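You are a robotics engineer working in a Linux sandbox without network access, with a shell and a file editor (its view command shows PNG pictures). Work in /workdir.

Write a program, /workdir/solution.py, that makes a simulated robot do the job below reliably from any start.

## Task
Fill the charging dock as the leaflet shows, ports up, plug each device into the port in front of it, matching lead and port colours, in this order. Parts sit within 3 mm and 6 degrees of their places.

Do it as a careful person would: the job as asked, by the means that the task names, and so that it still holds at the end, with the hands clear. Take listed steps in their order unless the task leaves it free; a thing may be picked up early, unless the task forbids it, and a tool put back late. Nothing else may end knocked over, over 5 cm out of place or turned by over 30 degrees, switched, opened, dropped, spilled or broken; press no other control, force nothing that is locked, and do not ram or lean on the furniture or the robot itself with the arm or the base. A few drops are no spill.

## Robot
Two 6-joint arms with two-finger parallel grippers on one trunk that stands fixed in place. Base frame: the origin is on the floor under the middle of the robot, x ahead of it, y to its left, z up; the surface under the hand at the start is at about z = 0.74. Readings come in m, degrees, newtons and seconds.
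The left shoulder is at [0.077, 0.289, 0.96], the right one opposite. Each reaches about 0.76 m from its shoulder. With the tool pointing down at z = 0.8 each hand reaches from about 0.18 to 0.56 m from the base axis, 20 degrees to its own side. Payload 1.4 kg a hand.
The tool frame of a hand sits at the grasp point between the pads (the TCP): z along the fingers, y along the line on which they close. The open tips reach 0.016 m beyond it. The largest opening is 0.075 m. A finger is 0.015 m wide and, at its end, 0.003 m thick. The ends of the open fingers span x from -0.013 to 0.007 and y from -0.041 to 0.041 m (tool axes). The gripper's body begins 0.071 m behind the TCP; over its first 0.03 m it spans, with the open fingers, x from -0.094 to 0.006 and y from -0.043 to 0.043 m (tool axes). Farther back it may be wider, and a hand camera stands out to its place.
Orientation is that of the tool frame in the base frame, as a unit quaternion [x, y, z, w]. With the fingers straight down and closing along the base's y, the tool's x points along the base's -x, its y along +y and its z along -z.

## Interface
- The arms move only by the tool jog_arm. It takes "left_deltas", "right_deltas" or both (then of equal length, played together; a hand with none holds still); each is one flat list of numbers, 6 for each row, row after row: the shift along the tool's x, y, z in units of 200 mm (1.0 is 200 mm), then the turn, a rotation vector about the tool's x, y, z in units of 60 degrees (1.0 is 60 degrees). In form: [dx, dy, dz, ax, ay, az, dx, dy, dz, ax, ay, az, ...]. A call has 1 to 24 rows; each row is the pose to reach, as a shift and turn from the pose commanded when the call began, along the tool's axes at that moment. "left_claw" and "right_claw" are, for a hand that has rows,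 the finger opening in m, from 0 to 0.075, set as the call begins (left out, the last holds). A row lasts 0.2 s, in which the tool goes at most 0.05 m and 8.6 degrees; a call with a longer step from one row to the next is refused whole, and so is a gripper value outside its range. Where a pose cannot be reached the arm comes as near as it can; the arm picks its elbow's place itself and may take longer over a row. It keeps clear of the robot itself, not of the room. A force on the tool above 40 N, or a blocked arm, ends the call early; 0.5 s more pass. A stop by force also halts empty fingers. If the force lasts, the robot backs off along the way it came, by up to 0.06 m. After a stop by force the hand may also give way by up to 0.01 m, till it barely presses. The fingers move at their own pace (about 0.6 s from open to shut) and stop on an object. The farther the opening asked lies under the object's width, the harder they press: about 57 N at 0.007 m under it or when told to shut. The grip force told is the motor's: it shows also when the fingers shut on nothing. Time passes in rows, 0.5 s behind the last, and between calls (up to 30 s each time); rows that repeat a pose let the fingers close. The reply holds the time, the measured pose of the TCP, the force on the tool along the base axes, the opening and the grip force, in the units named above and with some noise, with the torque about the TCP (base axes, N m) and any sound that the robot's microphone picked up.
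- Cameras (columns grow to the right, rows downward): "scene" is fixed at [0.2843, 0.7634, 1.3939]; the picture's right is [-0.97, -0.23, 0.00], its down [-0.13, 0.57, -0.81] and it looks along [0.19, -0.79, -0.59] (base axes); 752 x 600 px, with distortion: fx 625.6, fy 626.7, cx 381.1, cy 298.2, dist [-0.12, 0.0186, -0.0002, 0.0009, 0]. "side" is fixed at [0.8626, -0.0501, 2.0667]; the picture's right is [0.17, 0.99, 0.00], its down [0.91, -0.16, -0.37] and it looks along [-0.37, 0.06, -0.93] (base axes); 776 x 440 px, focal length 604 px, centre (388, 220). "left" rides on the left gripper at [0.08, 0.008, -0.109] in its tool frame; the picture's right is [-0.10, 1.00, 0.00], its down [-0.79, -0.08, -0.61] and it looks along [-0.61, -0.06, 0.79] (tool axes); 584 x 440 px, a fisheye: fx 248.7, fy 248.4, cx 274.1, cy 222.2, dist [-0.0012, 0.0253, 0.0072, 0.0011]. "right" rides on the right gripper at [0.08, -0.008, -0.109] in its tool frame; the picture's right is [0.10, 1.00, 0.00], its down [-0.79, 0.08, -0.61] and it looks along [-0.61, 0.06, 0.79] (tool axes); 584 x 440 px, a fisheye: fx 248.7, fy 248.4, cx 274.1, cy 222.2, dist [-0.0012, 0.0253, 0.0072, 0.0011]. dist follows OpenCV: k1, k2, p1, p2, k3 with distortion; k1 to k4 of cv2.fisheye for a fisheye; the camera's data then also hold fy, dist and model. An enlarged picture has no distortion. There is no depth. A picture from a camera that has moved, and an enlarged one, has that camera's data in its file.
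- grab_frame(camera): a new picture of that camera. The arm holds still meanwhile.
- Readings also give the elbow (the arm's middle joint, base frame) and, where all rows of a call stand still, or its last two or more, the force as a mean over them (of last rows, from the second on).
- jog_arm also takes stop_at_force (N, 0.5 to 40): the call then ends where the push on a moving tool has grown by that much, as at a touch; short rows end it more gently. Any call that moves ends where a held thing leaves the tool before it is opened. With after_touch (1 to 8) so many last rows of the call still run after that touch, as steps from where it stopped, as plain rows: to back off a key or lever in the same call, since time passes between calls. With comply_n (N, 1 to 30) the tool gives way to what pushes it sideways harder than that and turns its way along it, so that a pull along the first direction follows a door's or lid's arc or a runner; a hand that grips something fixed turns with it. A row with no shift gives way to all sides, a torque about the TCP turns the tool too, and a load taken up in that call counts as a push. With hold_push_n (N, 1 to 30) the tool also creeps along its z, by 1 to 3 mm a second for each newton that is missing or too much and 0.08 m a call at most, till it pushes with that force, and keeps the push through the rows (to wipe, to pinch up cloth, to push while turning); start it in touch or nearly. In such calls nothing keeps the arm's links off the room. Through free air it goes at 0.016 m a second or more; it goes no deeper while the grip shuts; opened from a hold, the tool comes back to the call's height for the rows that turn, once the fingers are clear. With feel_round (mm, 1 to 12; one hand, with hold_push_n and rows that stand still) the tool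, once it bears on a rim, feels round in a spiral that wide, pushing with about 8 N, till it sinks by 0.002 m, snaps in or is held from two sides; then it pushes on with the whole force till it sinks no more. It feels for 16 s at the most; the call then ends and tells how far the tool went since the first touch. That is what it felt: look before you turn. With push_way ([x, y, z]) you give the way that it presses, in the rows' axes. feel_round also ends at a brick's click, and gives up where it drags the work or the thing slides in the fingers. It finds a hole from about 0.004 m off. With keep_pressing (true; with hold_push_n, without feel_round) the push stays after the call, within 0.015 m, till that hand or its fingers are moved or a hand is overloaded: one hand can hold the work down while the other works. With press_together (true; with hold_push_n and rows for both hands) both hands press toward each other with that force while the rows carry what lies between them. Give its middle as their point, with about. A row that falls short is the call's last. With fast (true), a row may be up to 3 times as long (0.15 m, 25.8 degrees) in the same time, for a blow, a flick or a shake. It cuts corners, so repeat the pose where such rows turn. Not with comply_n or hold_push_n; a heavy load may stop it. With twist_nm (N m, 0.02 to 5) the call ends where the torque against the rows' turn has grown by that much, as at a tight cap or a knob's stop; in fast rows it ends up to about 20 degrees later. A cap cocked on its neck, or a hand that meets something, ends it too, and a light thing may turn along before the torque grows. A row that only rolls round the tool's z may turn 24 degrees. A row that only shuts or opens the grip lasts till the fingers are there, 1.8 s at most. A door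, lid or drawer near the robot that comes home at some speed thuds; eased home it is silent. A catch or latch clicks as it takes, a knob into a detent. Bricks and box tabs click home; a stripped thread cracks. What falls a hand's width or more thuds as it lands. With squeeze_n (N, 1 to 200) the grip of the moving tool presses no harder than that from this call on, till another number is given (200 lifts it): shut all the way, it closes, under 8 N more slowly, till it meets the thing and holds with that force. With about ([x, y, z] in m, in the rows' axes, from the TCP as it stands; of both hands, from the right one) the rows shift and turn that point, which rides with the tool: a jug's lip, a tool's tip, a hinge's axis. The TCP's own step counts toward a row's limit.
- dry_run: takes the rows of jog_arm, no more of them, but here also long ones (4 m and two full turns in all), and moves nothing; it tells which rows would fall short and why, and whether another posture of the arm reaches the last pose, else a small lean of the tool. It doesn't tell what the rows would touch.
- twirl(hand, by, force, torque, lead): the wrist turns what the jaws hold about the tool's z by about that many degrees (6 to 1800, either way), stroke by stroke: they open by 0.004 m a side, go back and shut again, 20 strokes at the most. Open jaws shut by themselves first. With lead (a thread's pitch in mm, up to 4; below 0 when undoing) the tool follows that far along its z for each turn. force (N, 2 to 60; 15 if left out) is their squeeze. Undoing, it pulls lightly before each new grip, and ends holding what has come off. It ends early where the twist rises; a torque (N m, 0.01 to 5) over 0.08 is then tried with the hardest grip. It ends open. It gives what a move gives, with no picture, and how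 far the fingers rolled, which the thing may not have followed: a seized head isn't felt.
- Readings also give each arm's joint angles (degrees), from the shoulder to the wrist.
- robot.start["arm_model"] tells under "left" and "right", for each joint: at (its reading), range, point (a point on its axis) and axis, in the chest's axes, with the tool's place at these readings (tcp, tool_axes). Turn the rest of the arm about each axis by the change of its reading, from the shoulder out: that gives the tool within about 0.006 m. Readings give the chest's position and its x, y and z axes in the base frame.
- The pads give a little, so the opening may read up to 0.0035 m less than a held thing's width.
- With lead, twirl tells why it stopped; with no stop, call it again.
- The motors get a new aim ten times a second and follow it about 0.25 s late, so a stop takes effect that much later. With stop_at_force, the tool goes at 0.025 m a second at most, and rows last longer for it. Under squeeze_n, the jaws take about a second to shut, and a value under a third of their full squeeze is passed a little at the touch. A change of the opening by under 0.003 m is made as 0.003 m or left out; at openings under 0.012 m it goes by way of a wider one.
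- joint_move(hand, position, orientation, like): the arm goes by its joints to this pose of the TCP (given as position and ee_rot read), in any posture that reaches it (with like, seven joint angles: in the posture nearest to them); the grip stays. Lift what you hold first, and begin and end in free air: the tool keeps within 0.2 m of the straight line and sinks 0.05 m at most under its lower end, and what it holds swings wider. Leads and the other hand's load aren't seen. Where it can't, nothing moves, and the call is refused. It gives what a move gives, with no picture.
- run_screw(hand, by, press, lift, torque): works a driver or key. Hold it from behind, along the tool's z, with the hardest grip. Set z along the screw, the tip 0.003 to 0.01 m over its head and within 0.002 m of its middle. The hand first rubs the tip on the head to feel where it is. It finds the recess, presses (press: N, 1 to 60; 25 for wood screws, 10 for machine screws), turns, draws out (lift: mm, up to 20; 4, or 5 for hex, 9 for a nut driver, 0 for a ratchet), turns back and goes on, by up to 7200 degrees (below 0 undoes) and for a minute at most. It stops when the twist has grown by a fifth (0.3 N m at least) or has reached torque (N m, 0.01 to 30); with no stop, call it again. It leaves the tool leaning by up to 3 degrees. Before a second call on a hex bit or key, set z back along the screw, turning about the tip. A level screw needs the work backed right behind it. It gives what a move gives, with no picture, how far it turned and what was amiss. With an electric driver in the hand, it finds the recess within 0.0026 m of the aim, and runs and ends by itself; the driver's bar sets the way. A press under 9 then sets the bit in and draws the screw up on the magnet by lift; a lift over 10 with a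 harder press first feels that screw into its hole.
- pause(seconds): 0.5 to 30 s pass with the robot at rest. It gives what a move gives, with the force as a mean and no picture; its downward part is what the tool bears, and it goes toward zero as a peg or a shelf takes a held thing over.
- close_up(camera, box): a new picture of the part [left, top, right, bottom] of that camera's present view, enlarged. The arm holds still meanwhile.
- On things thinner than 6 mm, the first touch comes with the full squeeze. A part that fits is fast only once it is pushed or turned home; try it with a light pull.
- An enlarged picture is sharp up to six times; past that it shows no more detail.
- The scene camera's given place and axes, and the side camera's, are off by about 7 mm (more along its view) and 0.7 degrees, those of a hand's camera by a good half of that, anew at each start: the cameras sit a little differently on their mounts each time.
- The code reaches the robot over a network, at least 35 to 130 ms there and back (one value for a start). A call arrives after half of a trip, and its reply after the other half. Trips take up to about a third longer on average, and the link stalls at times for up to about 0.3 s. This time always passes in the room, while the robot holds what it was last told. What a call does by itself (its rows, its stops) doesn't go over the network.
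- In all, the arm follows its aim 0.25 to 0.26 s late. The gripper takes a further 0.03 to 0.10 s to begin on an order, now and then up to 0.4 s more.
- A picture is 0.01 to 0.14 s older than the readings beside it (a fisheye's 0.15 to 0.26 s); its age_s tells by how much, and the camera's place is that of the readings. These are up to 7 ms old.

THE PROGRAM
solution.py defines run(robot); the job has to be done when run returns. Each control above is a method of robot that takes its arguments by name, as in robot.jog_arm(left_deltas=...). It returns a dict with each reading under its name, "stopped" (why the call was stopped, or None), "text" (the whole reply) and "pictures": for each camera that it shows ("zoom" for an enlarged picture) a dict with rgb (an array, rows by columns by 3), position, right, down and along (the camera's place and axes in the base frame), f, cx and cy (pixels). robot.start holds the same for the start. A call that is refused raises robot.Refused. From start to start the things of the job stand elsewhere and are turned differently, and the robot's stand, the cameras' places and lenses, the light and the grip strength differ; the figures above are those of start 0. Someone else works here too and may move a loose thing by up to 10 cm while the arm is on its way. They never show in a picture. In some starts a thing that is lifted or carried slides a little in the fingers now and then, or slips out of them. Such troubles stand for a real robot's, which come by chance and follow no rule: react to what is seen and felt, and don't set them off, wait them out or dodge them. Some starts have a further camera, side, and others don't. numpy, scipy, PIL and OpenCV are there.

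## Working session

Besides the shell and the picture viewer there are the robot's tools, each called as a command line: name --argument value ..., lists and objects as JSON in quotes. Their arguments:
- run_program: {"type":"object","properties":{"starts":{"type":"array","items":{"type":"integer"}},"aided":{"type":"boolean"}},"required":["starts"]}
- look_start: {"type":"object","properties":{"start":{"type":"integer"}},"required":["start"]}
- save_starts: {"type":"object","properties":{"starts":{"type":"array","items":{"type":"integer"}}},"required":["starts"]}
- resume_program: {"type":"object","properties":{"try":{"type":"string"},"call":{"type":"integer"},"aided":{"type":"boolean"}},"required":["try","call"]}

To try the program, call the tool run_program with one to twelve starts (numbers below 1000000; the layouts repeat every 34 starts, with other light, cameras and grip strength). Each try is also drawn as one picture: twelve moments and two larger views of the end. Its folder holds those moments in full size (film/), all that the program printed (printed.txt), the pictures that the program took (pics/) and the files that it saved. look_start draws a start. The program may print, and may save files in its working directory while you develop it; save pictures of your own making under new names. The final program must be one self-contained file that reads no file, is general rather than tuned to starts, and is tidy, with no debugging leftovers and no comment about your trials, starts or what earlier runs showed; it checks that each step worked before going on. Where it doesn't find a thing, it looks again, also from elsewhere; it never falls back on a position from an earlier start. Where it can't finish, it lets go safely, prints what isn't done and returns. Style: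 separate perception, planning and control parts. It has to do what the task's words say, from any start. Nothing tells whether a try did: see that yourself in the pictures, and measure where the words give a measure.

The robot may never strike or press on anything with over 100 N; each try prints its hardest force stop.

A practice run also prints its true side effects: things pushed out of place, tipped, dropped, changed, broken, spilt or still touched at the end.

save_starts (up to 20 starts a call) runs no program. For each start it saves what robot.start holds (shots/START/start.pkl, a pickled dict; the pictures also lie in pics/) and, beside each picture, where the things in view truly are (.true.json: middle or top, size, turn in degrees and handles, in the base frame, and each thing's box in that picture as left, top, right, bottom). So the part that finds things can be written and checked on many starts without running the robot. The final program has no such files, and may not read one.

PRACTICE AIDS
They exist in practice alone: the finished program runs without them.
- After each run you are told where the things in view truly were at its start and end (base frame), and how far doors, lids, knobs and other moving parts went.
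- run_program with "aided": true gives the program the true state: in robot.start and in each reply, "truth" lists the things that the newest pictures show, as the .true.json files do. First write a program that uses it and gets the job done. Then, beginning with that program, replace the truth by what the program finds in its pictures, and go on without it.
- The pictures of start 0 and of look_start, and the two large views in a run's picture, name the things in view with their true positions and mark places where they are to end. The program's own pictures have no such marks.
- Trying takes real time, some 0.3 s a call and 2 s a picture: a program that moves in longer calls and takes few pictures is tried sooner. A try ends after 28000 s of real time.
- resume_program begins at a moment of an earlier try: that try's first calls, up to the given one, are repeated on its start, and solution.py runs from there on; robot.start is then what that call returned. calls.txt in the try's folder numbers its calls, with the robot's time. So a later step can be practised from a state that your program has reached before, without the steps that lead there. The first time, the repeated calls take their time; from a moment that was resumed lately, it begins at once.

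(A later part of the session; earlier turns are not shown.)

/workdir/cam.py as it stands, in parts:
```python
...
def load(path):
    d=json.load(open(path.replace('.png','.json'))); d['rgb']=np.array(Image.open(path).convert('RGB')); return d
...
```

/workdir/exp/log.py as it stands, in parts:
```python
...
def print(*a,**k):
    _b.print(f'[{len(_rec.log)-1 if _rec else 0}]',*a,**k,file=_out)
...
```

```bash
cd /workdir && cat src/80_hands.py
```

```text
# ======================================================================
# Control: picking up and putting in
# ======================================================================

TAPS = np.vstack([np.zeros(3), turn(Z, np.array([180, 60, 300, 0, 120, 240])) @ X])
SWAY = np.c_[np.interp(range(19), (-1, 2, 9, 18), (0, 1, 1, 0))] * (turn(Z, 45.0 * np.arange(19)) @ X)
PRESSES = (5, 0), (10, 0), (10, 3.5), (15, 0), (20, 0), (13, 5), (24, 0), (28, 0), (18, 6), (32, 0), (36, 0)


@dataclass
class Hold:
    """A part in a hand, with the `opening` that the fingers read when the grip was last checked.

    The grip is `sure` once it has been seen from two sides, and `clarity` is how well the part's place showed at the last look.
    A plug may be `caught_in` a socket that it was pressed onto.
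    """
    arm: Arm
    part: Part
    grip: Grip
    opening: float
    sure: bool = False
    clarity: float = 0.0
    caught_in: Place = None
    setbacks: int = 0
    watched_from: tuple = ()

    @property
    def frame(self):
        """Where the part is."""
        return self.arm.tool @ inverse(self.grip.tool)

    @property
    def has_turned(self):
        return abs(self.arm.opening - self.opening) > (1.2 if self.part.shape.is_plug else 3.7) * MM

    def seen_at(self, frame):
        self.grip = Grip(inverse(frame) @ self.arm.tool, self.grip.width)
        self.arm.load = replace(self.arm.load, points=apply(inverse(self.grip.tool), self.part.shape.skin()))

    def bearing(self, frame, forces):
        """The aims at which the part stays at a pose and pushes with each of some forces."""
        return self.arm.chain.bearing(frame @ self.grip.tool, frame[:3, 3], forces)


class Hands:
    """Moves one part at a time, and checks each step by sight and by the arm's readings."""

    def __init__(self, scene, eyes):
        self.scene, self.eyes, self.hold = scene, eyes, None

    def seize(self, arm, part, grip, play):
        """Closes the fingers on a part. Tells False if a close look shows that it needs another grip."""
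        self.eyes.call(arm)
        above = lambda height: shifted(part.grip_frame @ grip.tool, height * way_out(part.frame, part.grip_frame @ grip.tool))
        arm.reopen(grip.opening(play), self.scene.obstacles())
        arm.travel(above(STAND_OFF), self.scene.obstacles())
        planned = part.grip_frame
        seen = self.eyes.measure(arm, part)
        if not seen:
            self.eyes.insist(part)
        distance, angle = apart(planned, part.grip_frame)
        if distance > 8 * MM or angle > 8:
            return False
        if not seen:
            self.eyes.call(arm)
            arm.travel(above(STAND_OFF), self.scene.obstacles())
            self.eyes.measure(arm, part)
        arm.slide(above(26 * MM))
        arm.settle(above(0 if part.standing else 4 * MM), 0.6)
        free = arm.force[2]
        for height in () if part.standing else (-3, 0, 2):
            arm.slide(above(height * MM), 2.5 * MM)
            if arm.force[2] < free + 13:
                break
        grip = grip.closed_at(inverse(part.grip_frame) @ arm.tool)
        arm.set_fingers(0.0)
        print("  gripped", arm.opening * 1000, grip.width * 1000, arm.force)
        if part.is_loose_plug:
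            grip = grip.rolls(part.shape, arm.opening)[0]
        if abs(arm.opening - grip.width) > 3.7 * MM:
            self.release(arm, grip.opening(play), part.frame)
            raise Setback(f"the fingers missed the {part.shape.name}")
        self.hold = Hold(arm, part, grip, arm.opening)
        arm.load = Load(apply(inverse(grip.tool), part.shape.skin()))
        return True

    def lift(self):
        arm, part = self.hold.arm, self.hold.part
        if part.shape.is_plug:
            lead = self.scene.lead_of(part)
            lead.stir()
            lead.haunt = lead.port.frame[:3, 3] * (1, 1, 0) + (-0.1, -0.1, TABLE_Z)
            arm.load.tether, arm.load.leash = lead.tether(part), LEASH
        rise = part.depth + 25 * MM
        part.forget()
        arm.slide(shifted(arm.aim, rise * Z), 5 * MM)
        self.examine_hold()

    def check_hold(self):
        """It is a setback if the held part has left the fingers or turned in them."""
        arm, shape = self.hold.arm, self.hold.part.shape
        if arm.opening < 0.6 * MM:
            arm.load, self.hold = NO_LOAD, None
            arm.set_fingers(PINCH_OPENING)
            raise Setback(f"the {shape.name} slipped out")
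        if self.hold.has_turned:
            raise Setback(f"the {shape.name} turned in the fingers")

    def examine_hold(self):
        hold = self.hold
        hold.opening = hold.arm.opening
        self.check_hold()
        if hold.part.shape.is_plug:
            self.eyes.examine(hold)

    def take_stock(self):
        """After a surprise: finds out whether a part is still in the fingers, and how."""
        if self.hold is not None:
            self.hold.setbacks += 1
            self.hold.arm.set_fingers(0.0)
            with contextlib.suppress(Setback):
                self.examine_hold()

    def release(self, arm, opening, frame):
        """Opens the fingers and backs them off a part."""
        arm.set_fingers(opening)
        arm.load, self.hold = NO_LOAD, None
        arm.slide(shifted(arm.aim, STAND_OFF * way_out(frame, arm.aim)), 7 * MM)

    def hover(self, frame):
        """Brings the held part to a little above a pose, from higher up, so that the joints' friction acts one way."""
        arm, tools = self.hold.arm, shifted(frame @ self.hold.grip.tool, np.c_[[15, 15, 13, 11, 9]] * MM * Z)
        arm.play(np.concatenate([line(arm.aim, tools[0], 6 * MM), tools[1:]]))

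    def align(self, place, mouth):
        """Looks at the held part above a pose, and again after a big correction. Tells whether its place was seen."""
        seen = False
        for _ in range(3):
            self.hover(mouth)
            self.check_hold()
            expected = self.hold.frame
            seen = self.eyes.gauge(self.hold, place) or seen
            print("  align", gap(mouth, self.hold.frame) * U)
            if np.all(np.abs(gap(expected, self.hold.frame)) < spreads(4, 3)):
                break
        return seen

    def brush(self, mouth, way):
        """Sweeps the held plug's tip low across its port, from as far as there is room, to push any cord off it."""
        hold, arm = self.hold, self.hold.arm
        low = shifted(mouth @ hold.grip.tool, 1.8 * MM * Z)

        def farthest(distances):
            tools = shifted(low, np.c_[distances] * MM * way)
            room = arm.planner.clearance(shifted(tools, 4 * MM * Z), self.scene.solids() + arm.partner.solids(), arm.opening)
            return tools[np.argmax((room > MM) & (arm.planner.slack(tools) > 2) | (np.array(distances) == 0))]

        start, end = farthest([-22, -16, -10, 0]), farthest([9, 5, 0])
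        corners = arm.aim, shifted(start, 13 * MM * Z), start, end
        arm.play(np.concatenate([line(a, b, 5 * MM) for a, b in zip(corners, corners[1:])]))

    def home_in(self, mouth, place=None, brushing=np.zeros(3)):
        """Brings the held part to just above a pose in small steps that make up for the arm's lag, with a last look at a place."""
        hold = self.hold
        if brushing.any():
            self.brush(mouth, brushing)
        else:
            self.hover(mouth)
        for distance in (5.8, 4.3, 2.8, 1.8, 0.8, 0.3, 0):
            if distance == 1.8 and place is not None:
                self.eyes.gauge(hold, place)
            if distance < 0.8 and np.abs(gap(mouth, hold.frame)[:2]).max() < 0.55 * MM:
                break
            height = 1.2 + (min(distance, 2.3) if brushing.any() else distance)
            hold.arm.make_up(inverse(hold.grip.tool), 0.7)
            hold.arm.slide(shifted(mouth @ hold.grip.tool, (height * Z + max(distance - 2.5, 0) * brushing) * MM))
            print("  home", gap(mouth, hold.frame) * U, hold.arm.force)

    def tap_in(self, place, mouth, scatter):
        """Dips the held part into the mouth of its place, each time a little elsewhere, till it goes in."""
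        hold = self.hold
        for aside in TAPS * scatter:
            self.home_in(shifted(mouth, aside), None if aside.any() else place)
            hold.arm.play(shifted(mouth @ hold.grip.tool, aside + np.c_[[1, 0, -1, -2, -3.5, -5, -6]] * MM * Z))
            print("  tap", aside[:2] * 1000, gap(mouth, hold.frame) * U, hold.arm.force)
            if (hold.frame - mouth)[2, 3] < -3.7 * MM:
                return True
        return False

    def set_down(self, frame):
        """Lowers the held part till it bears, then takes the push off. Tells whether it got all the way down."""
        hold, arm = self.hold, self.hold.arm
        home = frame @ hold.grip.tool
        give = (hold.bearing(frame, -Z) @ inverse(hold.grip.tool) - frame)[:3, 3]
        pushing = shifted(home, -np.c_[[2, 4, 5]] * MM * (0.25 * Z + 0.75 * give / give[2]))
        arm.play(np.concatenate([line(arm.aim, home, 2.5 * MM), pushing]))
        print("  down", gap(frame, hold.frame) * U, arm.force)
        height = (hold.frame - frame)[2, 3]
        arm.slide(shifted(home, max(height - MM, -3 * MM) * Z))
        return height < 3.5 * MM

    def push(self, frame, since, newtons, sway=0):
        """Brings the held plug's downward push from one force to another, and then adds a side force that goes round.

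        Tells what is left of the push: nothing if the arm was stopped.
        """
        forces = -np.c_[np.linspace(since, newtons, max(4, int(abs(newtons - since) / 6) + 2))] * Z
        try:
            self.hold.arm.play(self.hold.bearing(frame, np.vstack([forces, forces[-1] + sway * SWAY]) if sway else forces))
        except Setback as setback:
            print("  STOP", setback)
            return 0
        return newtons

    def press_home(self, mouth, frame):
        """Presses the held plug onto its port, harder and harder, and sways it now and then. Tells whether it is heard to snap in."""
        hold, arm = self.hold, self.hold.arm
        entered, pushed = shifted(mouth, -2.5 * MM * Z), 0
        arm.heard.discard("snap")
        arm.slide(entered @ hold.grip.tool, 1.2 * MM)
        print("  dip", gap(frame, hold.frame) * U, arm.force)
        for newtons, sway in PRESSES:
            pushed = self.push(entered, pushed, newtons, sway)
            print("  press", newtons, sway, gap(frame, hold.frame) * U, arm.force, arm.heard)
            missed = (hold.frame - frame)[2, 3] < -(6 + 0.5 * newtons) * MM
            if "snap" in arm.heard or missed or np.linalg.norm(arm.force) > 32:
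                break
        if "snap" in arm.heard:
            entered, pushed = frame, self.push(frame, pushed, min(newtons + 3, 20))
        self.push(entered, self.push(entered, pushed, pushed / 2), 0)
        print("  down", gap(frame, hold.frame) * U, arm.force, "snap" in arm.heard)
        return "snap" in arm.heard

    def reseat(self, place):
        """Presses the held plug into a port that it stands in already, and leaves it there."""
        frame = min(place.frame @ HALF_TURNS, key=lambda frame: apart(frame, self.hold.frame)[1])
        self.leave(place, frame, self.press_home(frame @ pose(4 * MM * Z), frame))

    def unplug(self):
        """Pulls the held plug, harder and harder, till it is heard to pop out."""
        hold, frame, pushed = self.hold, self.hold.frame, 0
        for newtons in (10, 17, 24, 31):
            pushed = self.push(frame, pushed, -newtons)
            print("  pull", newtons, gap(frame, hold.frame) * U, hold.arm.force, hold.arm.heard)
            if "pop" in hold.arm.heard:
                hold.arm.heard.discard("pop")
                return self.lift()
        self.push(frame, pushed, 0)
        self.reseat(hold.part.place)
        raise Setback(f"the {hold.part.shape.name} does not come out")

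    def hand_over(self, frame, grip):
        """Holds the plug out at a pose, where the other hand takes it in a grip."""
        hold, giver, taker, obstacles = self.hold, self.hold.arm, self.hold.arm.partner, self.scene.obstacles()
        self.eyes.call(giver)
        taker.reopen(grip.opening(TAKING_PLAY), obstacles)
        giver.travel(frame @ hold.grip.tool, obstacles, pace=0.7)
        self.check_hold()
        frame, tool = hold.frame, taker.planner.toward(frame @ grip.tool, hold.frame @ grip.tool)
        taker.travel(tool @ pose(-STAND_OFF * Z), obstacles)
        for distance in (14 * MM, 0):
            frame = self.eyes.spot(hold, frame)
            tool = taker.planner.toward(tool, frame @ grip.tool)
            taker.settle(tool @ pose(-distance * Z), 0.5)
        grip = grip.closed_at(inverse(frame) @ taker.tool)
        taker.set_fingers(0.0)
        print("  taken", taker.opening * 1000, grip.width * 1000, taker.force)
        if abs(taker.opening - grip.width) > 2.5 * MM:
            self.back_off(taker, grip.opening(TAKING_PLAY))
            raise Setback(f"the {taker.name} hand missed the {hold.part.shape.name}")
        self.hold = Hold(taker, hold.part, grip, taker.opening)
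        taker.load, giver.load = giver.load, NO_LOAD
        self.hold.seen_at(self.hold.frame)
        self.back_off(giver, hold.grip.opening(RELEASE_PLAY))
        self.examine_hold()

    def back_off(self, arm, opening):
        arm.set_fingers(opening)
        arm.slide(arm.aim @ pose(-STAND_OFF * Z), 7 * MM)

    def carry(self, mouth):
        """Takes the held part to above a pose."""
        hold, arm = self.hold, self.hold.arm
        self.eyes.call(arm)
        obstacles = self.scene.obstacles(hold.part)
        above = shifted(mouth @ hold.grip.tool, np.c_[[20, 35, 50, 65]] * MM * Z)
        room = arm.planner.rooms(above, obstacles, arm.opening, arm.load)[:, 0]
        room = np.where(arm.planner.slack(above) > 2, np.minimum(room, Planner.MARGIN), -1)
        arm.travel(above[room.argmax()], obstacles, pace=0.7)
        self.check_hold()

    def plug_in(self, place, mouth, frame):
        """Lines the held plug up and presses it, time after time, till it snaps in. Tells whether it did.

        Later tries brush across the port first, each another way. The first two don't press unless all is in plain sight.
        After a press in vain a device may hang on the plug, till its socket is seen again.
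        """
        hold, arm = self.hold, self.hold.arm
        self.eyes.post_watcher(hold, place)
        if not any(self.align(place, shifted(mouth, rise * MM * Z)) for rise in (0, 18)) and not hold.sure:
            return False
        for attempt, brushing in enumerate((0 * X, X, -X, Y, unit(X - Y))):
            self.home_in(mouth, place, brushing * (hold.caught_in is None))
            print("  TRY", attempt, hold.sure, round(hold.clarity, 2), hold.caught_in is not None)
            if attempt > 1 or hold.caught_in or not place.is_socket or (hold.sure and hold.clarity > 0.75):
                if self.press_home(mouth, frame):
                    return True
                hold.sure, hold.caught_in = False, place if place.is_socket and not hold.has_turned else None
            arm.slide(shifted(mouth @ hold.grip.tool, 12 * MM * Z), 5 * MM)
            self.eyes.post_watcher(hold, place)
            self.align(place, mouth)
        return False

    def slot_in(self, place, mouth, frame):
        """Lines the held part up and lowers it, time after time, till it gets all the way down. Tells whether it did."""
        for scatter in np.linspace(0.9, 2.1, 7) * MM:
            self.align(place, mouth)
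            if (not place.depth or self.tap_in(place, mouth, scatter)) and self.set_down(frame):
                return True
        return False

    def put(self, place, frame):
        hold, shape, mouth = self.hold, self.hold.part.shape, frame @ pose(place.depth * Z)
        self.carry(mouth)
        if not (self.plug_in if shape.is_plug else self.slot_in)(place, mouth, frame):
            hold.arm.slide(shifted(mouth @ hold.grip.tool, (12 if hold.caught_in else 20) * MM * Z), 5 * MM)
            raise Setback(f"the {shape.name} does not go in")
        self.leave(place, frame, shape.is_plug)

    def leave(self, place, frame, snapped):
        """Lets go of the held part in its place and, unless it has snapped in, looks whether it stays there."""
        hold, part = self.hold, self.hold.part
        part.frame, part.place, part.snapped = frame, place, snapped
        self.release(hold.arm, hold.grip.opening(RELEASE_PLAY), frame)
        if not snapped and not self.eyes.measure(hold.arm, part, 2.0):
            self.eyes.insist(part)
        part.snapped = snapped or (part.shape.is_plug and self.eyes.is_home(part))
        if part.sits_in(self.scene.pockets):
            part.frame = frame

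    def lay_aside(self, frame):
        """Sets the held part on the table by feel. Where it comes to rest has to be seen anew."""
        hold = self.hold
        self.carry(frame)
        hold.arm.slide(shifted(frame @ hold.grip.tool, -4 * MM * Z), 4 * MM)
        self.release(hold.arm, hold.grip.opening(RELEASE_PLAY), frame)

    def let_down(self):
        """Lowers the held part straight down till it touches something, and lets go of it there."""
        hold = self.hold
        with contextlib.suppress(Setback):
            hold.arm.slide(shifted(hold.arm.aim, (TABLE_Z - hold.arm.tool[2, 3]) * Z), 5 * MM, stop_at_force=10)
        self.release(hold.arm, hold.grip.opening(RELEASE_PLAY), hold.frame)

    def nudge(self, arm, plug, grip, way):
        """Tips a device past upright, with the open fingers around its plug, so that its foot slides under it; then eases it back."""
        start, end, middle = shifted(plug.frame @ grip.tool, np.c_[[-5, 18, 1]] * MM * way)
        self.eyes.call(arm)
        arm.reopen(grip.opening(CAGE_PLAY), self.scene.obstacles())
        arm.travel(start @ pose(-STAND_OFF * Z), self.scene.obstacles())
        arm.slide(start, 7 * MM)
        arm.slide(end, 2.5 * MM)
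        arm.slide(middle, 0.8 * MM)
        arm.slide(middle @ pose(-STAND_OFF * Z), 4 * MM)

    def touch_down(self, arm, tool, opening):
        """Sets the fingertips on the table by feel. Tells how far above the pose the arm then aims."""
        self.eyes.call(arm)
        arm.reopen(opening, self.scene.obstacles())
        arm.travel(shifted(tool, STAND_OFF * Z), self.scene.obstacles())
        arm.slide(shifted(tool, 18 * MM * Z), 6 * MM)
        for height in (13, 9):
            arm.make_up()
            arm.slide(shifted(tool, height * MM * Z), 3 * MM)
        free = arm.force[2]
        for height in range(1, -16, -3):
            arm.slide(shifted(tool, height * MM * Z), 3 * MM)
            print("  touch", height, (arm.tool - tool)[:3, 3] * 1000, arm.force, free)
            if arm.force[2] > free + 6:
                break
        return height * MM

    def rake(self, arm, lead, stroke):
        """Draws a cord closer with the shut fingers."""
        height = self.touch_down(arm, stroke[0], 0.0)
        lead.stir()
        arm.play(shifted(stroke, (height + MM) * Z))
        arm.slide(shifted(stroke[-1], STAND_OFF * Z))

    def tug(self, arm, lead, pinch, lifted, load, laying):
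        """Lifts a lead by its cord and lays it down elsewhere."""
        self.touch_down(arm, pinch, PINCH_OPENING)
        lead.stir()
        lead.tugs += 1
        arm.set_fingers(PINCH_WIDTH, squeeze_n=20)
        print("  pinched", arm.opening * 1000, arm.squeeze)
        try:
            arm.slide(shifted(pinch, 0.02 * Z), 5 * MM)
            print("  lifted", arm.opening * 1000, arm.squeeze)
            if arm.squeeze < 3:
                raise Setback(f"the fingers missed the {lead.colour} lead")
            arm.load, lead.haunt = load, lead.waiting_spot - 0.02 * lead.outward
            arm.slide(lifted)
            arm.travel(laying[0], self.scene.obstacles(), pace=0.5)
            arm.play(np.concatenate([laying[[0] * 6], laying]))
            print("  laid", arm.opening * 1000, arm.squeeze)
        finally:
            arm.load = NO_LOAD
            arm.set_fingers(PINCH_OPENING, squeeze_n=200)
            arm.slide(shifted(arm.aim, STAND_OFF * Z))
```

```bash
cd /workdir && cat tp.py; ls runs/036_start80/pics | tail -40 | tr '\n' ' '; ls runs/036_start80/film
```

```text
import sys,glob
from rp import *
fs=sorted((f for f in glob.glob(f'runs/{sys.argv[1]}/pics/*zoom*.png')),key=lambda f:int(f.split('/')[-1].split('_')[0]))
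sel=eval('fs'+sys.argv[2]); ims=[]
for f in sel:
    im=np.array(Image.open(f).convert('RGB')); h,w=im.shape[:2]; c=float(sys.argv[5]) if len(sys.argv)>5 else 0
    im=im[int(h*c*.6):int(h*(1-c*1.2)),int(w*c):int(w*(1-c))]
    ims.append(label(cv2.resize(im,(300,int(300*im.shape[0]/im.shape[1])),interpolation=cv2.INTER_AREA),f.split('/')[-1][:3]))
tile(ims,'pics/a.png',int(sys.argv[3]),int(sys.argv[4]))
745_zoom.json 745_zoom.png 747_zoom.json 747_zoom.png 749_zoom.json 749_zoom.png 751_zoom.json 751_zoom.png 755_zoom.json 755_zoom.png 757_zoom.json 757_zoom.png 759_zoom.json 759_zoom.png 762_zoom.json 762_zoom.png 769_zoom.json 769_zoom.png 772_zoom.json 772_zoom.png 776_zoom.json 776_zoom.png 780_zoom.json 780_zoom.png 784_zoom.json 784_zoom.png 789_zoom.json 789_zoom.png 793_zoom.json 793_zoom.png 797_zoom.json 797_zoom.png 801_zoom.json 801_zoom.png 805_zoom.json 805_zoom.png 809_zoom.json 809_zoom.png 813_zoom.json 813_zoom.png 00_0s.png
01_43s.png
02_94s.png
03_147s.png
04_206s.png
05_330s.png
06_455s.png
07_693s.png
08_816s.png
09_955s.png
10_1156s.png
11_1323s.png
```

View /workdir/runs/036_start80/film.png

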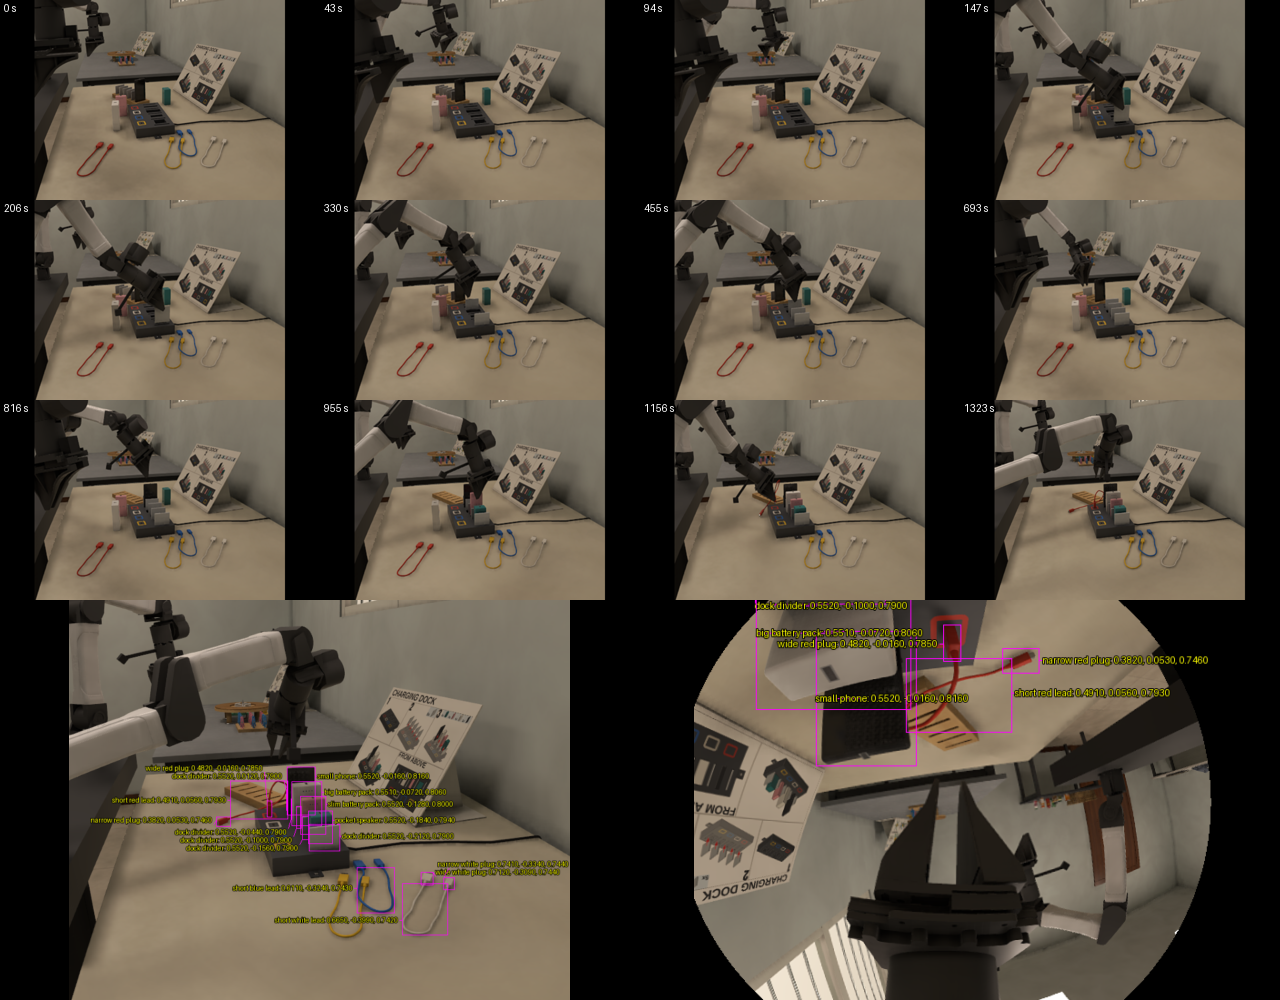

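```bash
cd /workdir && cat > an80.py <<'E'
import pickle,sys,numpy as np
np.set_printoptions(linewidth=220,suppress=True,precision=1)
log=pickle.load(open(f'runs/{sys.argv[1]}/log.pkl','rb'))[0]
for k in range(int(sys.argv[2]),int(sys.argv[3])+1):
    n,kw,r=log[k]
    if 'right_position' not in r: print(k,n,kw.get('camera')); continue
    print(k,n,[a for a in kw],'R',np.array(r['right_position'])*1000,'F',np.array(r['right_ft_force']),'J',r['right_joint angles'],'| L',np.array(r['left_position'])*1000,'F',np.array(r['left_ft_force']),'J',r['left_joint angles'])
    if r['stopped'] or 'reach' in r['text']: print('     ',r['text'][:int(sys.argv[4]) if len(sys.argv)>4 else 500].replace('\n',' / '))
E
python3 an80.py 036_start80 711 730 700
```

```text
711 jog_arm ['right_deltas', 'right_claw'] R [422.4  -1.5 769.6] F [1.3 0.5 1.6] J [40.3, 81.6, 0.0, 20.7, 82.5, 90.6, -6.2] | L [247.1 513.2 992.1] F [2.1 2.1 1. ] J [-47.5, 4.7, 0.0, 96.1, 71.8, 87.3, -18.5]
712 jog_arm ['right_deltas'] R [422.3  -2.  792.4] F [-0.2 -0.3 -1.5] J [40.2, 82.3, 0.0, 13.9, 88.3, 90.6, -6.2] | L [247.1 513.2 992.1] F [1.8 2.2 1.1] J [-47.5, 4.7, 0.0, 96.1, 71.8, 87.3, -18.5]
713 close_up right
714 jog_arm ['right_deltas'] R [464.6  81.3 956.2] F [10.5  6.   5.9] J [35.3, 70.9, 0.0, 2.7, 80.6, 54.5, -31.6] | L [247.3 513.3 992.1] F [-1.4 -2.1 -0.9] J [-47.4, 4.7, 0.0, 96.0, 71.8, 87.3, -18.5]
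      t: 1260.7 / left_position: [0.2473, 0.5133, 0.9921] / left_ee_rot: [-0.247, 0.966, 0.017, 0.068] / left_ft_force: [-1.4, -2.1, -0.9] / left_moment: [0.02, -0.04, -0.03] / left_width: 0.0469 / left_finger_force: 0.1 / left_joint angles: [-47.4, 4.7, 0.0, 96.0, 71.8, 87.3, -18.5] / left_elbow: [0.0879, 0.331, 1.2231] / right_position: [0.4646, 0.0813, 0.9562] / right_ee_rot: [-0.568, 0.738, 0.303, 0.202] / right_ft_force: [10.5, 6.0, 5.9] / right_moment: [-0.04, -0.06, -0.03] / right_width: 0.0069 / right_finger_force: 53.5 / right_joint angles: [35.3, 70.9, 0.0, 2.7, 80.6, 54.5, -31.6] / right_elbow: [0.2801, -0.1441, 1.0461] / right joints allow a turn about the tool's z of: [0.0, 0.0] / chest position: [0.0001, 0.0, 0.96] / che
715 jog_arm ['right_deltas', 'right_claw'] R [464.5  81.4 956. ] F [12.1  5.7  7.2] J [35.3, 70.9, 0.0, 2.8, 80.6, 54.6, -31.6] | L [247.4 513.3 992.1] F [-0.3 -1.7 -1.5] J [-47.4, 4.7, 0.0, 96.0, 71.8, 87.3, -18.5]
716 close_up right
717 jog_arm ['right_deltas'] R [457.7  69.  937.2] F [23.9 11.6 13.6] J [34.5, 72.7, 0.0, 2.8, 83.7, 55.0, -27.4] | L [247.6 513.4 992.2] F [-1.6 -2.7 -1.1] J [-47.4, 4.8, 0.0, 95.9, 71.8, 87.3, -18.5]
      t: 1265.5 / left_position: [0.2476, 0.5134, 0.9922] / left_ee_rot: [-0.247, 0.966, 0.017, 0.068] / left_ft_force: [-1.6, -2.7, -1.1] / left_moment: [0.0, -0.02, -0.04] / left_width: 0.0469 / left_finger_force: 0.1 / left_joint angles: [-47.4, 4.8, 0.0, 95.9, 71.8, 87.3, -18.5] / left_elbow: [0.0879, 0.331, 1.2231] / right_position: [0.4577, 0.069, 0.9372] / right_ee_rot: [-0.529, 0.776, 0.306, 0.154] / right_ft_force: [23.9, 11.6, 13.6] / right_moment: [0.02, -0.04, 0.04] / right_width: 0.0069 / right_finger_force: 53.7 / right_joint angles: [34.5, 72.7, 0.0, 2.8, 83.7, 55.0, -27.4] / right_elbow: [0.284,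 -0.1461, 1.039] / right hand out of reach, approached as far as the arm can: row 2 (row 2: joint 3 at its end (1 is at th
718 jog_arm ['right_deltas'] R [473.6  57.1 931.2] F [-2.  -0.4 -2.8] J [32.4, 73.2, 0.0, 3.3, 82.7, 53.6, -31.6] | L [247.6 513.1 992.4] F [-2.  -1.9 -1.7] J [-47.4, 4.8, 0.0, 95.9, 71.8, 87.3, -18.5]
      t: 1266.6 / left_position: [0.2476, 0.5131, 0.9924] / left_ee_rot: [-0.247, 0.966, 0.017, 0.068] / left_ft_force: [-2.0, -1.9, -1.7] / left_moment: [0.0, -0.03, -0.01] / left_width: 0.0469 / left_finger_force: 0.1 / left_joint angles: [-47.4, 4.8, 0.0, 95.9, 71.8, 87.3, -18.5] / left_elbow: [0.0879, 0.331, 1.2231] / right_position: [0.4736, 0.0571, 0.9312] / right_ee_rot: [-0.543, 0.762, 0.308, 0.17] / right_ft_force: [-2.0, -0.4, -2.8] / right_moment: [0.02, 0.04, -0.01] / right_width: 0.0069 / right_finger_force: 54.4 / right_joint angles: [32.4, 73.2, 0.0, 3.3, 82.7, 53.6, -31.6] / right_elbow: [0.2901, -0.154, 1.0361] / right hand out of reach, approached as far as the arm can: row 2 (row 2: joint 3 at its end (1 is at t
719 jog_arm ['right_deltas', 'right_claw'] R [473.5  57.2 930.9] F [-1.7 -1.2 -1. ] J [32.4, 73.2, 0.0, 3.4, 82.7, 53.6, -31.7] | L [247.5 513.2 992.4] F [-1.1 -0.5 -0.2] J [-47.4, 4.7, 0.0, 96.0, 71.8, 87.3, -18.6]
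720 close_up right
721 jog_arm ['right_deltas'] R [467.6  49.8 922.8] F [3.1 2.  1.5] J [32.0, 74.0, 0.0, 3.2, 84.6, 54.3, -27.6] | L [247.5 513.2 992.4] F [-1.7 -0.5 -0.3] J [-47.4, 4.7, 0.0, 96.0, 71.8, 87.3, -18.6]
      t: 1270.9 / left_position: [0.2475, 0.5132, 0.9924] / left_ee_rot: [-0.247, 0.966, 0.017, 0.068] / left_ft_force: [-1.7, -0.5, -0.3] / left_moment: [-0.02, 0.01, 0.01] / left_width: 0.0469 / left_finger_force: 0.0 / left_joint angles: [-47.4, 4.7, 0.0, 96.0, 71.8, 87.3, -18.6] / left_elbow: [0.0879, 0.331, 1.2231] / right_position: [0.4676, 0.0498, 0.9228] / right_ee_rot: [-0.509, 0.791, 0.309, 0.138] / right_ft_force: [3.1, 2.0, 1.5] / right_moment: [0.02, -0.02, 0.05] / right_width: 0.0069 / right_finger_force: 53.7 / right_joint angles: [32.0, 74.0, 0.0, 3.2, 84.6, 54.3, -27.6] / right_elbow: [0.292, -0.1549, 1.033] / right hand out of reach, approached as far as the arm can: row 2 (row 2: joint 3 at its end (1 is at the 
722 jog_arm ['right_deltas'] R [480.3  38.6 914.8] F [12.2  3.7  4.1] J [30.2, 75.0, 0.0, 3.1, 84.2, 53.3, -31.4] | L [247.6 513.1 992.4] F [-0.2 -0.3 -0.1] J [-47.4, 4.7, 0.0, 96.0, 71.8, 87.3, -18.6]
      t: 1272.1 / left_position: [0.2476, 0.5131, 0.9924] / left_ee_rot: [-0.247, 0.966, 0.017, 0.068] / left_ft_force: [-0.2, -0.3, -0.1] / left_moment: [-0.01, -0.05, -0.01] / left_width: 0.0469 / left_finger_force: 0.1 / left_joint angles: [-47.4, 4.7, 0.0, 96.0, 71.8, 87.3, -18.6] / left_elbow: [0.0879, 0.331, 1.2231] / right_position: [0.4803, 0.0386, 0.9148] / right_ee_rot: [-0.521, 0.781, 0.31, 0.148] / right_ft_force: [12.2, 3.7, 4.1] / right_moment: [0.03, 0.0, 0.03] / right_width: 0.0069 / right_finger_force: 53.6 / right_joint angles: [30.2, 75.0, 0.0, 3.1, 84.2, 53.3, -31.4] / right_elbow: [0.2981, -0.1612, 1.028] / right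 hand out of reach, approached as far as the arm can: row 2 (row 2: joint 3 at its end (1 is at the
723 jog_arm ['right_deltas', 'right_claw'] R [480.3  38.7 914.8] F [13.8  4.9  5.4] J [30.2, 75.1, 0.0, 3.1, 84.2, 53.3, -31.4] | L [247.6 513.1 992.4] F [-0.1 -0.4  0.6] J [-47.4, 4.7, 0.0, 96.0, 71.8, 87.3, -18.6]
724 close_up right
725 jog_arm ['right_deltas'] R [466.1  30.  904.9] F [14.7  5.2  6.2] J [30.1, 76.0, 0.0, 3.2, 87.9, 53.7, -27.6] | L [247.6 513.1 992.4] F [-0.8 -0.3 -0.2] J [-47.4, 4.7, 0.0, 96.0, 71.8, 87.3, -18.6]
      t: 1276.0 / left_position: [0.2476, 0.5131, 0.9924] / left_ee_rot: [-0.247, 0.966, 0.017, 0.068] / left_ft_force: [-0.8, -0.3, -0.2] / left_moment: [0.0, -0.02, 0.05] / left_width: 0.0469 / left_finger_force: 0.1 / left_joint angles: [-47.4, 4.7, 0.0, 96.0, 71.8, 87.3, -18.6] / left_elbow: [0.0879, 0.331, 1.2231] / right_position: [0.4661, 0.03, 0.9049] / right_ee_rot: [-0.487, 0.81, 0.312, 0.099] / right_ft_force: [14.7, 5.2, 6.2] / right_moment: [-0.01, -0.02, -0.03] / right_width: 0.0069 / right_finger_force: 54.7 / right_joint angles: [30.1, 76.0, 0.0, 3.2, 87.9, 53.7, -27.6] / right_elbow: [0.2991, -0.1622, 1.0241] / right hand out of reach, approached as far as the arm can: row 2 (row 2: joint 3, 4 at its end (1 is at 
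726 jog_arm ['right_deltas'] R [468.5  29.7 905. ] F [6.9 2.4 1.2] J [30.0, 76.0, 0.0, 3.3, 87.6, 53.5, -29.5] | L [247.5 513.2 992.4] F [-0.6 -0.4 -0.7] J [-47.4, 4.7, 0.0, 96.0, 71.8, 87.3, -18.6]
      t: 1277.0 / left_position: [0.2475, 0.5132, 0.9924] / left_ee_rot: [-0.247, 0.966, 0.017, 0.068] / left_ft_force: [-0.6, -0.4, -0.7] / left_moment: [0.0, 0.01, -0.01] / left_width: 0.0469 / left_finger_force: 0.0 / left_joint angles: [-47.4, 4.7, 0.0, 96.0, 71.8, 87.3, -18.6] / left_elbow: [0.0879, 0.331, 1.2231] / right_position: [0.4685, 0.0297, 0.905] / right_ee_rot: [-0.499, 0.802, 0.311, 0.108] / right_ft_force: [6.9, 2.4, 1.2] / right_moment: [-0.05, 0.03, -0.02] / right_width: 0.0069 / right_finger_force: 53.5 / right_joint angles: [30.0, 76.0, 0.0, 3.3, 87.6, 53.5, -29.5] / right_elbow: [0.2991, -0.1622, 1.0241] / right hand out of reach, approached as far as the arm can: row 1 (row 1: joint 3, 4 at its end (1 is at 
727 jog_arm ['right_deltas', 'right_claw'] R [468.5  29.7 904.9] F [8.5 3.3 2.2] J [30.0, 76.0, 0.0, 3.3, 87.6, 53.5, -29.5] | L [247.5 513.2 992.4] F [-0.5 -1.1 -0.8] J [-47.4, 4.7, 0.0, 96.0, 71.8, 87.3, -18.6]
728 close_up right
729 jog_arm ['right_deltas'] R [469.2  30.  905.4] F [-0.3  0.2 -0.5] J [29.9, 75.6, 0.0, 4.2, 87.0, 53.3, -29.5] | L [247.5 513.2 992.4] F [-0.3 -0.7 -0.2] J [-47.4, 4.7, 0.0, 96.0, 71.8, 87.3, -18.6]
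      t: 1280.6 / left_position: [0.2475, 0.5132, 0.9924] / left_ee_rot: [-0.247, 0.966, 0.017, 0.068] / left_ft_force: [-0.3, -0.7, -0.2] / left_moment: [-0.03, -0.03, -0.04] / left_width: 0.0469 / left_finger_force: 0.1 / left_joint angles: [-47.4, 4.7, 0.0, 96.0, 71.8, 87.3, -18.6] / left_elbow: [0.0879, 0.331, 1.2231] / right_position: [0.4692, 0.03, 0.9054] / right_ee_rot: [-0.498, 0.801, 0.313, 0.109] / right_ft_force: [-0.3, 0.2, -0.5] / right_moment: [-0.05, 0.0, -0.06] / right_width: 0.0069 / right_finger_force: 54.7 / right_joint angles: [29.9, 75.6, 0.0, 4.2, 87.0, 53.3, -29.5] / right_elbow: [0.2988, -0.1621, 1.026] / right hand out of reach, approached as far as the arm can: row 1 (row 1: joint 3, 4 at its end (1 is a
730 jog_arm ['right_deltas'] R [471.7  27.5 907.5] F [-3.3 -0.1 -2.4] J [29.6, 75.4, 0.0, 4.0, 87.0, 53.3, -29.8] | L [247.5 513.2 992.4] F [-0.2 -0.4 -0.4] J [-47.4, 4.7, 0.0, 96.0, 71.8, 87.3, -18.6]
      t: 1281.8 / left_position: [0.2475, 0.5132, 0.9924] / left_ee_rot: [-0.247, 0.966, 0.017, 0.068] / left_ft_force: [-0.2, -0.4, -0.4] / left_moment: [0.02, -0.06, -0.03] / left_width: 0.0469 / left_finger_force: 0.1 / left_joint angles: [-47.4, 4.7, 0.0, 96.0, 71.8, 87.3, -18.6] / left_elbow: [0.0879, 0.331, 1.2231] / right_position: [0.4717, 0.0275, 0.9075] / right_ee_rot: [-0.499, 0.8, 0.312, 0.113] / right_ft_force: [-3.3, -0.1, -2.4] / right_moment: [-0.02, -0.01, -0.01] / right_width: 0.0069 / right_finger_force: 53.7 / right_joint angles: [29.6, 75.4, 0.0, 4.0, 87.0, 53.3, -29.8] / right_elbow: [0.2999, -0.164, 1.0269] / right hand out of reach, approached as far as the arm can: row 1 (row 1: joint 3, 4 at its end (1 is
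```

```bash
cd /workdir && cat src/50_kin.py src/54_plan.py
```

```text
# ======================================================================
# Planning: the arm's kinematics
# ======================================================================

JOINTS = [0, 1, 3, 4, 5, 6]
JOINT_STIFFNESS = np.array([154.0, 180.0, 209.0, 12.6, 13.4, 14.0])
DOWN = np.diag([-1.0, 1.0, -1.0])


def hand_rotation(yaw=0.0, tilt=0.0):
    """Fingers down and camera toward the robot, then tilted fingers-forward, then yawed."""
    return turn(Z, yaw) @ turn(-Y, tilt) @ DOWN


class Chain:
    """Forward and inverse kinematics of one arm. Angles are in degrees."""

    def __init__(self, model, chest):
        self.home = np.array(model["at"])[JOINTS]
        self.limits = np.array(model["range"])[JOINTS]
        self.points = apply(chest, np.array(model["point"])[JOINTS])
        self.axes = unit(np.array(model["axis"])[JOINTS] @ chest[:3, :3].T)
        self.tool = chest @ pose(model["tcp"], Rotation.from_matrix(np.array(model["tool_axes"]).T).as_matrix())
        self.twists = pose(np.cross(self.points, self.axes), cross_matrix(self.axes)) - np.diag([0, 0, 0, 1])
        self.side = np.sign(self.points[0, 1])
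        base, shoulder, elbow, wrist, knuckle, flange = self.points
        crossing = flange + self.axes[5] * np.dot(knuckle - flange, self.axes[5])
        self.crossing = np.r_[apply(inverse(self.tool), crossing), 1]
        self.root = np.r_[base[:2], shoulder[2]]
        self.lengths = np.linalg.norm([shoulder - self.root, elbow - shoulder, wrist - elbow, crossing - wrist], axis=1)
        self.zero = np.zeros(6)
        self.zero = self.home - self.solve(self.tool)[0]

    def links(self, angles):
        """Points and axes of the joints, and the pose of the tool."""
        changes = np.radians(angles - self.home)[..., None, None]
        steps = np.eye(4) + np.sin(changes) * self.twists + (1 - np.cos(changes)) * (self.twists @ self.twists)
        frames = np.stack(list(itertools.accumulate(np.moveaxis(steps, -3, 0), np.matmul)), -3)
        points = dot(frames[..., :3, :3], self.points[:, None]) + frames[..., :3, 3]
        return points, dot(frames[..., :3, :3], self.axes[:, None]), frames[..., 5, :, :] @ self.tool

    def forward(self, angles):
        return self.links(angles)[2]

    def solve(self, tool):
        """Joint angles for a tool pose, and how many metres are left before the arm is stretched."""
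        offset, upper, lower, drop = self.lengths
        crossing = (tool @ self.crossing)[..., :3] - self.root
        bearing = np.arctan2(crossing[..., 1], crossing[..., 0])
        out = unit(crossing * (1, 1, 0))
        tool_x, tool_y, tool_z = (tool[..., :3, k] for k in range(3))
        pitch = np.arctan2(dot(tool_z, out), tool_z[..., 2]) % (2 * np.pi)
        swing = np.arcsin(np.clip(dot(tool_z, np.cross(Z, out)), -1, 1))
        hinge = np.cos(pitch)[..., None] * out - np.sin(pitch)[..., None] * Z
        roll = np.arctan2(dot(hinge, tool_y), dot(hinge, tool_x))
        far = dot(crossing, out) - offset - drop * np.sin(pitch)
        high = crossing[..., 2] - drop * np.cos(pitch)
        span = np.hypot(far, high)
        bend = np.arccos(np.clip((span ** 2 - upper ** 2 - lower ** 2) / (2 * upper * lower), -1, 1))
        lean = np.arctan2(far, high) - np.arctan2(lower * np.sin(bend), upper + lower * np.cos(bend))
        angles = [-self.side * bearing, lean, bend, pitch - lean - bend, self.side * swing, self.side * roll]
        return np.degrees(np.stack(angles, -1)) + self.zero, upper + lower - span

    def bearing(self, tool, point, forces):
        """The aims at which the soft joints keep the tool at a pose while it pushes at a point with each of some forces."""
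        angles = self.solve(tool)[0]
        points, axes, model = self.links(angles)
        aims = angles + np.degrees(forces @ np.cross(axes, point - points).T / JOINT_STIFFNESS)
        aims = np.clip(aims, np.minimum(self.limits[:, 0] + 4, angles), np.maximum(self.limits[:, 1] - 4, angles))
        return self.forward(aims) @ inverse(model) @ tool

    def slack(self, tool):
        """Room to the nearest limit: degrees of a joint, or millimetres of stretch."""
        angles, spare = self.solve(tool)
        return np.minimum(np.minimum(angles - self.limits[:, 0], self.limits[:, 1] - angles).min(-1), spare / MM)


def chains_of(start):
    chest = pose(start["chest position"], Rotation.from_matrix(np.array(start["chest axes"]).T).as_matrix())
    return {hand: Chain(start["arm_model"][hand], chest) for hand in ("left", "right")}


# ======================================================================
# Planning: keeping clear
# ======================================================================

PAD = np.array([0, 0, 8 * MM])


@dataclass
class Load:
    """What a hand carries: points in the tool frame, a length of lead that hangs down, and where a lead is tied."""
    points: np.ndarray
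    hanging: float = 0.0
    tether: np.ndarray = None
    leash: float = 0.0

    def spare(self, tools):
        """How much farther from its tether the hand could go."""
        return np.inf if self.tether is None else self.leash - np.linalg.norm(tools[..., :3, 3] - self.tether, axis=-1)


NO_LOAD = Load(np.zeros((0, 3)))


def hand_spheres(openings):
    """Centres and radii of spheres that cover the hand at one or more openings, with least to spare at the fingertips."""
    groups = []
    for z, opening in itertools.product((15.5, 11, 6, 0, -6, -12, -19, -27, -35, -44, -53, -62, -71), np.ravel(openings)):
        points = np.vstack(finger_section(z, opening, 3 + int((16 - z) / 12)))
        groups.append((points / MM, np.clip((10 - z) / 12, 0, 5)))
    groups += [(lattice((-80, -56, -32, -8), (-36, -12, 12, 36), [-86]), 22), (lattice([-44], [0], (-120, -150, -185)), 40),
               (lattice(range(0, 80, 13), (-5, 5), [-118]), 10), (lattice([87], (-9, 9), [-118]), 19)]
    return (np.vstack([points for points, _ in groups]) * MM,
            np.concatenate([np.full(len(points), radius) for points, radius in groups]) * MM)


class Planner:
    """Tests poses of one arm against the things around it and finds ways between them.

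    `mishaps` are the poses in which the arm has had a setback.
    """

    MARGIN = 16 * MM
    EFFORT = np.array([1.0, 0.8, 0.6, 0.5, 0.5, 0.35])
    EXIT_SLOPES = np.array([0.15, 0.5, 0.15])

    def __init__(self, chain, calibration):
        self.chain, self.calibration = chain, calibration
        self.random, self.mishaps = np.random.default_rng(0), []

    def slack(self, tools):
        return self.chain.slack(self.calibration.reading_for(tools))

    def reluctance(self, tools):
        """A fee for poses like those of earlier mishaps."""
        gaps = (apart(mishap, tools) for mishap in self.mishaps)
        return sum((3.0 * (distance < 0.05) * (angle < 20) for distance, angle in gaps), np.zeros(tools.shape[:-2]))

    def toward(self, start, goal):
        """As much of the short way from one pose to another as is within reach. The turn is given up before the shift."""
        start, goal = start @ pose(PAD), goal @ pose(PAD)
        shares = np.repeat([(1, 1), (1, 0.6), (1, 0.3), (1, 0), (0.5, 0), (0, 0)], 3, 1)
        tools = nudged(start, shares * gap(start, goal)) @ pose(-PAD)
        return tools[np.minimum(self.slack(tools), 3).argmax()]

    def solids(self, tool, opening):
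        """The arm's links, its wrist and then its gripper at a pose."""
        joints, axes, _ = self.calibration.bent(self.calibration.posture(self.calibration.reading_for(tool)))
        crossing = (tool @ self.chain.crossing)[:3]
        bones = [*joints[:4], crossing, crossing + 0.055 * self.chain.side * axes[4]]
        rods = [Solid.rod(start, end, 0.09) for start, end in zip(bones, bones[1:])]
        return rods + [solid.placed(tool) for solid in [*WRIST_SOLIDS, *gripper_solids(opening)]]

    def rooms(self, tools, obstacles, opening, load=NO_LOAD):
        """How far the arm and its load stay from the table and the solids, from the canopies and from the end of the leash."""
        hand, radii = hand_spheres(opening)
        joints, axes, _ = self.chain.links(self.chain.solve(tools)[0])
        forearm = joints[:, 2:3] + np.linspace(0.4, 1, 4)[:, None] * (joints[:, 3:4] - joints[:, 2:3])
        motor = (tools @ self.chain.crossing)[:, None, :3] + 0.06 * self.chain.side * axes[:, 4:5]
        lead = tools[:, None, :3, 3] - np.arange(load.hanging - 0.025, 0, -0.02)[:, None] * Z
        centres = np.concatenate([apply(tools, np.vstack([hand, load.points])), forearm, motor, lead], 1)
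        radii = np.r_[radii, np.zeros(len(load.points)), np.full(5, 0.047), np.full(lead.shape[1], 0.025)]
        radii = np.broadcast_to(radii, centres.shape[:2])
        hard, soft = centres[..., 2] - TABLE_Z - radii, np.full(radii.shape, np.inf)
        for obstacle in obstacles:
            low, high = obstacle.corners.min(0), obstacle.corners.max(0)
            near = np.maximum(low - centres, centres - high).max(-1) < radii + 2 * self.MARGIN
            room = soft if isinstance(obstacle, Canopy) else hard
            room[near] = np.minimum(room[near], obstacle.distance(centres[near]) - radii[near])
        return np.minimum(np.broadcast_arrays(hard.min(1), soft.min(1), load.spare(tools)), 2 * self.MARGIN).T

    def clearance(self, tools, obstacles, opening, load=NO_LOAD):
        return self.rooms(tools, obstacles, opening, load).min(1)

    def sweep(self, start, goal, step, degrees):
        """Tool poses on the straight way between two sets of joint angles, without the first."""
        coarse = self.chain.forward(np.linspace(start, goal, 13))
        distance, angle = apart(coarse[:-1], coarse[1:])
        count = int(12 * max(distance.max() / step, angle.max() / degrees)) + 1
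        return self.chain.forward(np.linspace(start, goal, count + 1)[1:])

    def route(self, start, goal, obstacles, opening, load=NO_LOAD):
        """Joint angles of the corners of a free way between two tool poses. It brushes cords only if it has to."""
        if self.slack(goal) < 0 or load.spare(goal) < -0.04:
            raise Setback("a pose is out of reach")
        solids = [obstacle for obstacle in obstacles if isinstance(obstacle, Solid)]
        for heeded, scatter in ((obstacles, 0.6), (obstacles, 1.0), (solids, 0.6), (solids, 1.0), (solids, 1.5), (solids, 1.5)):
            corners = self.find_way(np.array([start, goal]), scatter, heeded, opening, load)
            if corners is not None:
                if heeded is solids and len(solids) < len(obstacles): print("  BRUSH", start[:3, 3] * 1000, goal[:3, 3] * 1000)
                return corners
        raise Setback("no free way for the arm")

    def find_way(self, ends, scatter, *setting):
        """The shortest way between two poses, by some random stopovers, on which the room grows as it leaves either end."""
        tight, end_slack = self.rooms(ends, *setting)[:, None], self.slack(ends).min()

        def free(a, b):
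            tools = self.sweep(a, b, 12 * MM, 4.0)
            reach = np.array([distance + 0.002 * angle for distance, angle in (apart(end, tools) for end in ends)])
            needed = np.minimum(self.MARGIN, np.min(tight + self.EXIT_SLOPES * reach[..., None], 0)) - np.array([1.5, 8, 8]) * MM
            return self.slack(tools).min() > min(1.0, end_slack - 0.5) and np.all(self.rooms(tools, *setting) > needed)

        nodes = self.chain.solve(ends)[0]
        if free(*nodes):
            return nodes
        nodes = np.vstack([nodes, self.stopovers(ends, scatter, *setting)])
        cost = np.linalg.norm((nodes[:, None] - nodes) * self.EFFORT, axis=-1) + 8.0
        cost[0, 1] = cost[1, 0] = 0
        known = set()
        for _ in range(120):
            lengths, before = dijkstra(cost, indices=1, return_predecessors=True)
            if np.isinf(lengths[0]):
                break
            path = [0]
            while path[-1] != 1:
                path.append(before[path[-1]])
            for a, b in zip(path, path[1:]):
                if (a, b) not in known and not free(nodes[a], nodes[b]):
                    cost[a, b] = cost[b, a] = 0
                    break
                known.add((a, b))
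            else:
                return nodes[path]
        return None

    def stopovers(self, ends, scatter, *setting):
        """Free postures above both ends of a way and around its middle."""
        lifts = lattice((0, -0.03, -0.07, -0.12), [0], (0.025, 0.05, 0.09, 0.14, 0.2))
        above = np.concatenate([shifted(end, lifts) for end in ends])
        a, b = self.chain.solve(ends)[0]
        angles = a + self.random.random((300, 1)) * (b - a)
        angles += scatter * (self.random.normal(size=(300, 6)) * (8, 12, 14, 18, 10, 18) + (0, -10, 0, -8, 0, 0))
        tools = np.concatenate([above, self.chain.forward(np.clip(angles, *self.chain.limits.T))])
        tools = tools[self.slack(tools) > 3]
        return self.chain.solve(tools[self.clearance(tools, *setting) > self.MARGIN][:80])[0]

    def viewpoints(self, target, distances, solids, opening, elevation):
        """Free tool poses from which the camera looks down on a point, ahead of the fingers."""
        count = 2500
        draw = lambda low, high: self.random.uniform(low, high, count)
        bearing = heading(target - self.chain.root)
        rotations = turn(Z, bearing) @ turn(X, draw(-30, 30)) @ hand_rotation(draw(-85, 85) - 0.4 * bearing, draw(-20, 55))
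        sights = dot(rotations, (turn(-Y, draw(-2, 22)) @ Z)[:, None])
        eyes = target - sights * draw(*distances)[:, None]
        tools = pose(eyes - rotations @ self.calibration.mount[:3, 3], rotations)
        tools = tools[(self.slack(tools) > 7) & (-sights[:, 2] > np.sin(np.radians(elevation)))][:400]
        return tools[self.clearance(tools, solids, opening) > self.MARGIN] if len(tools) else tools
```

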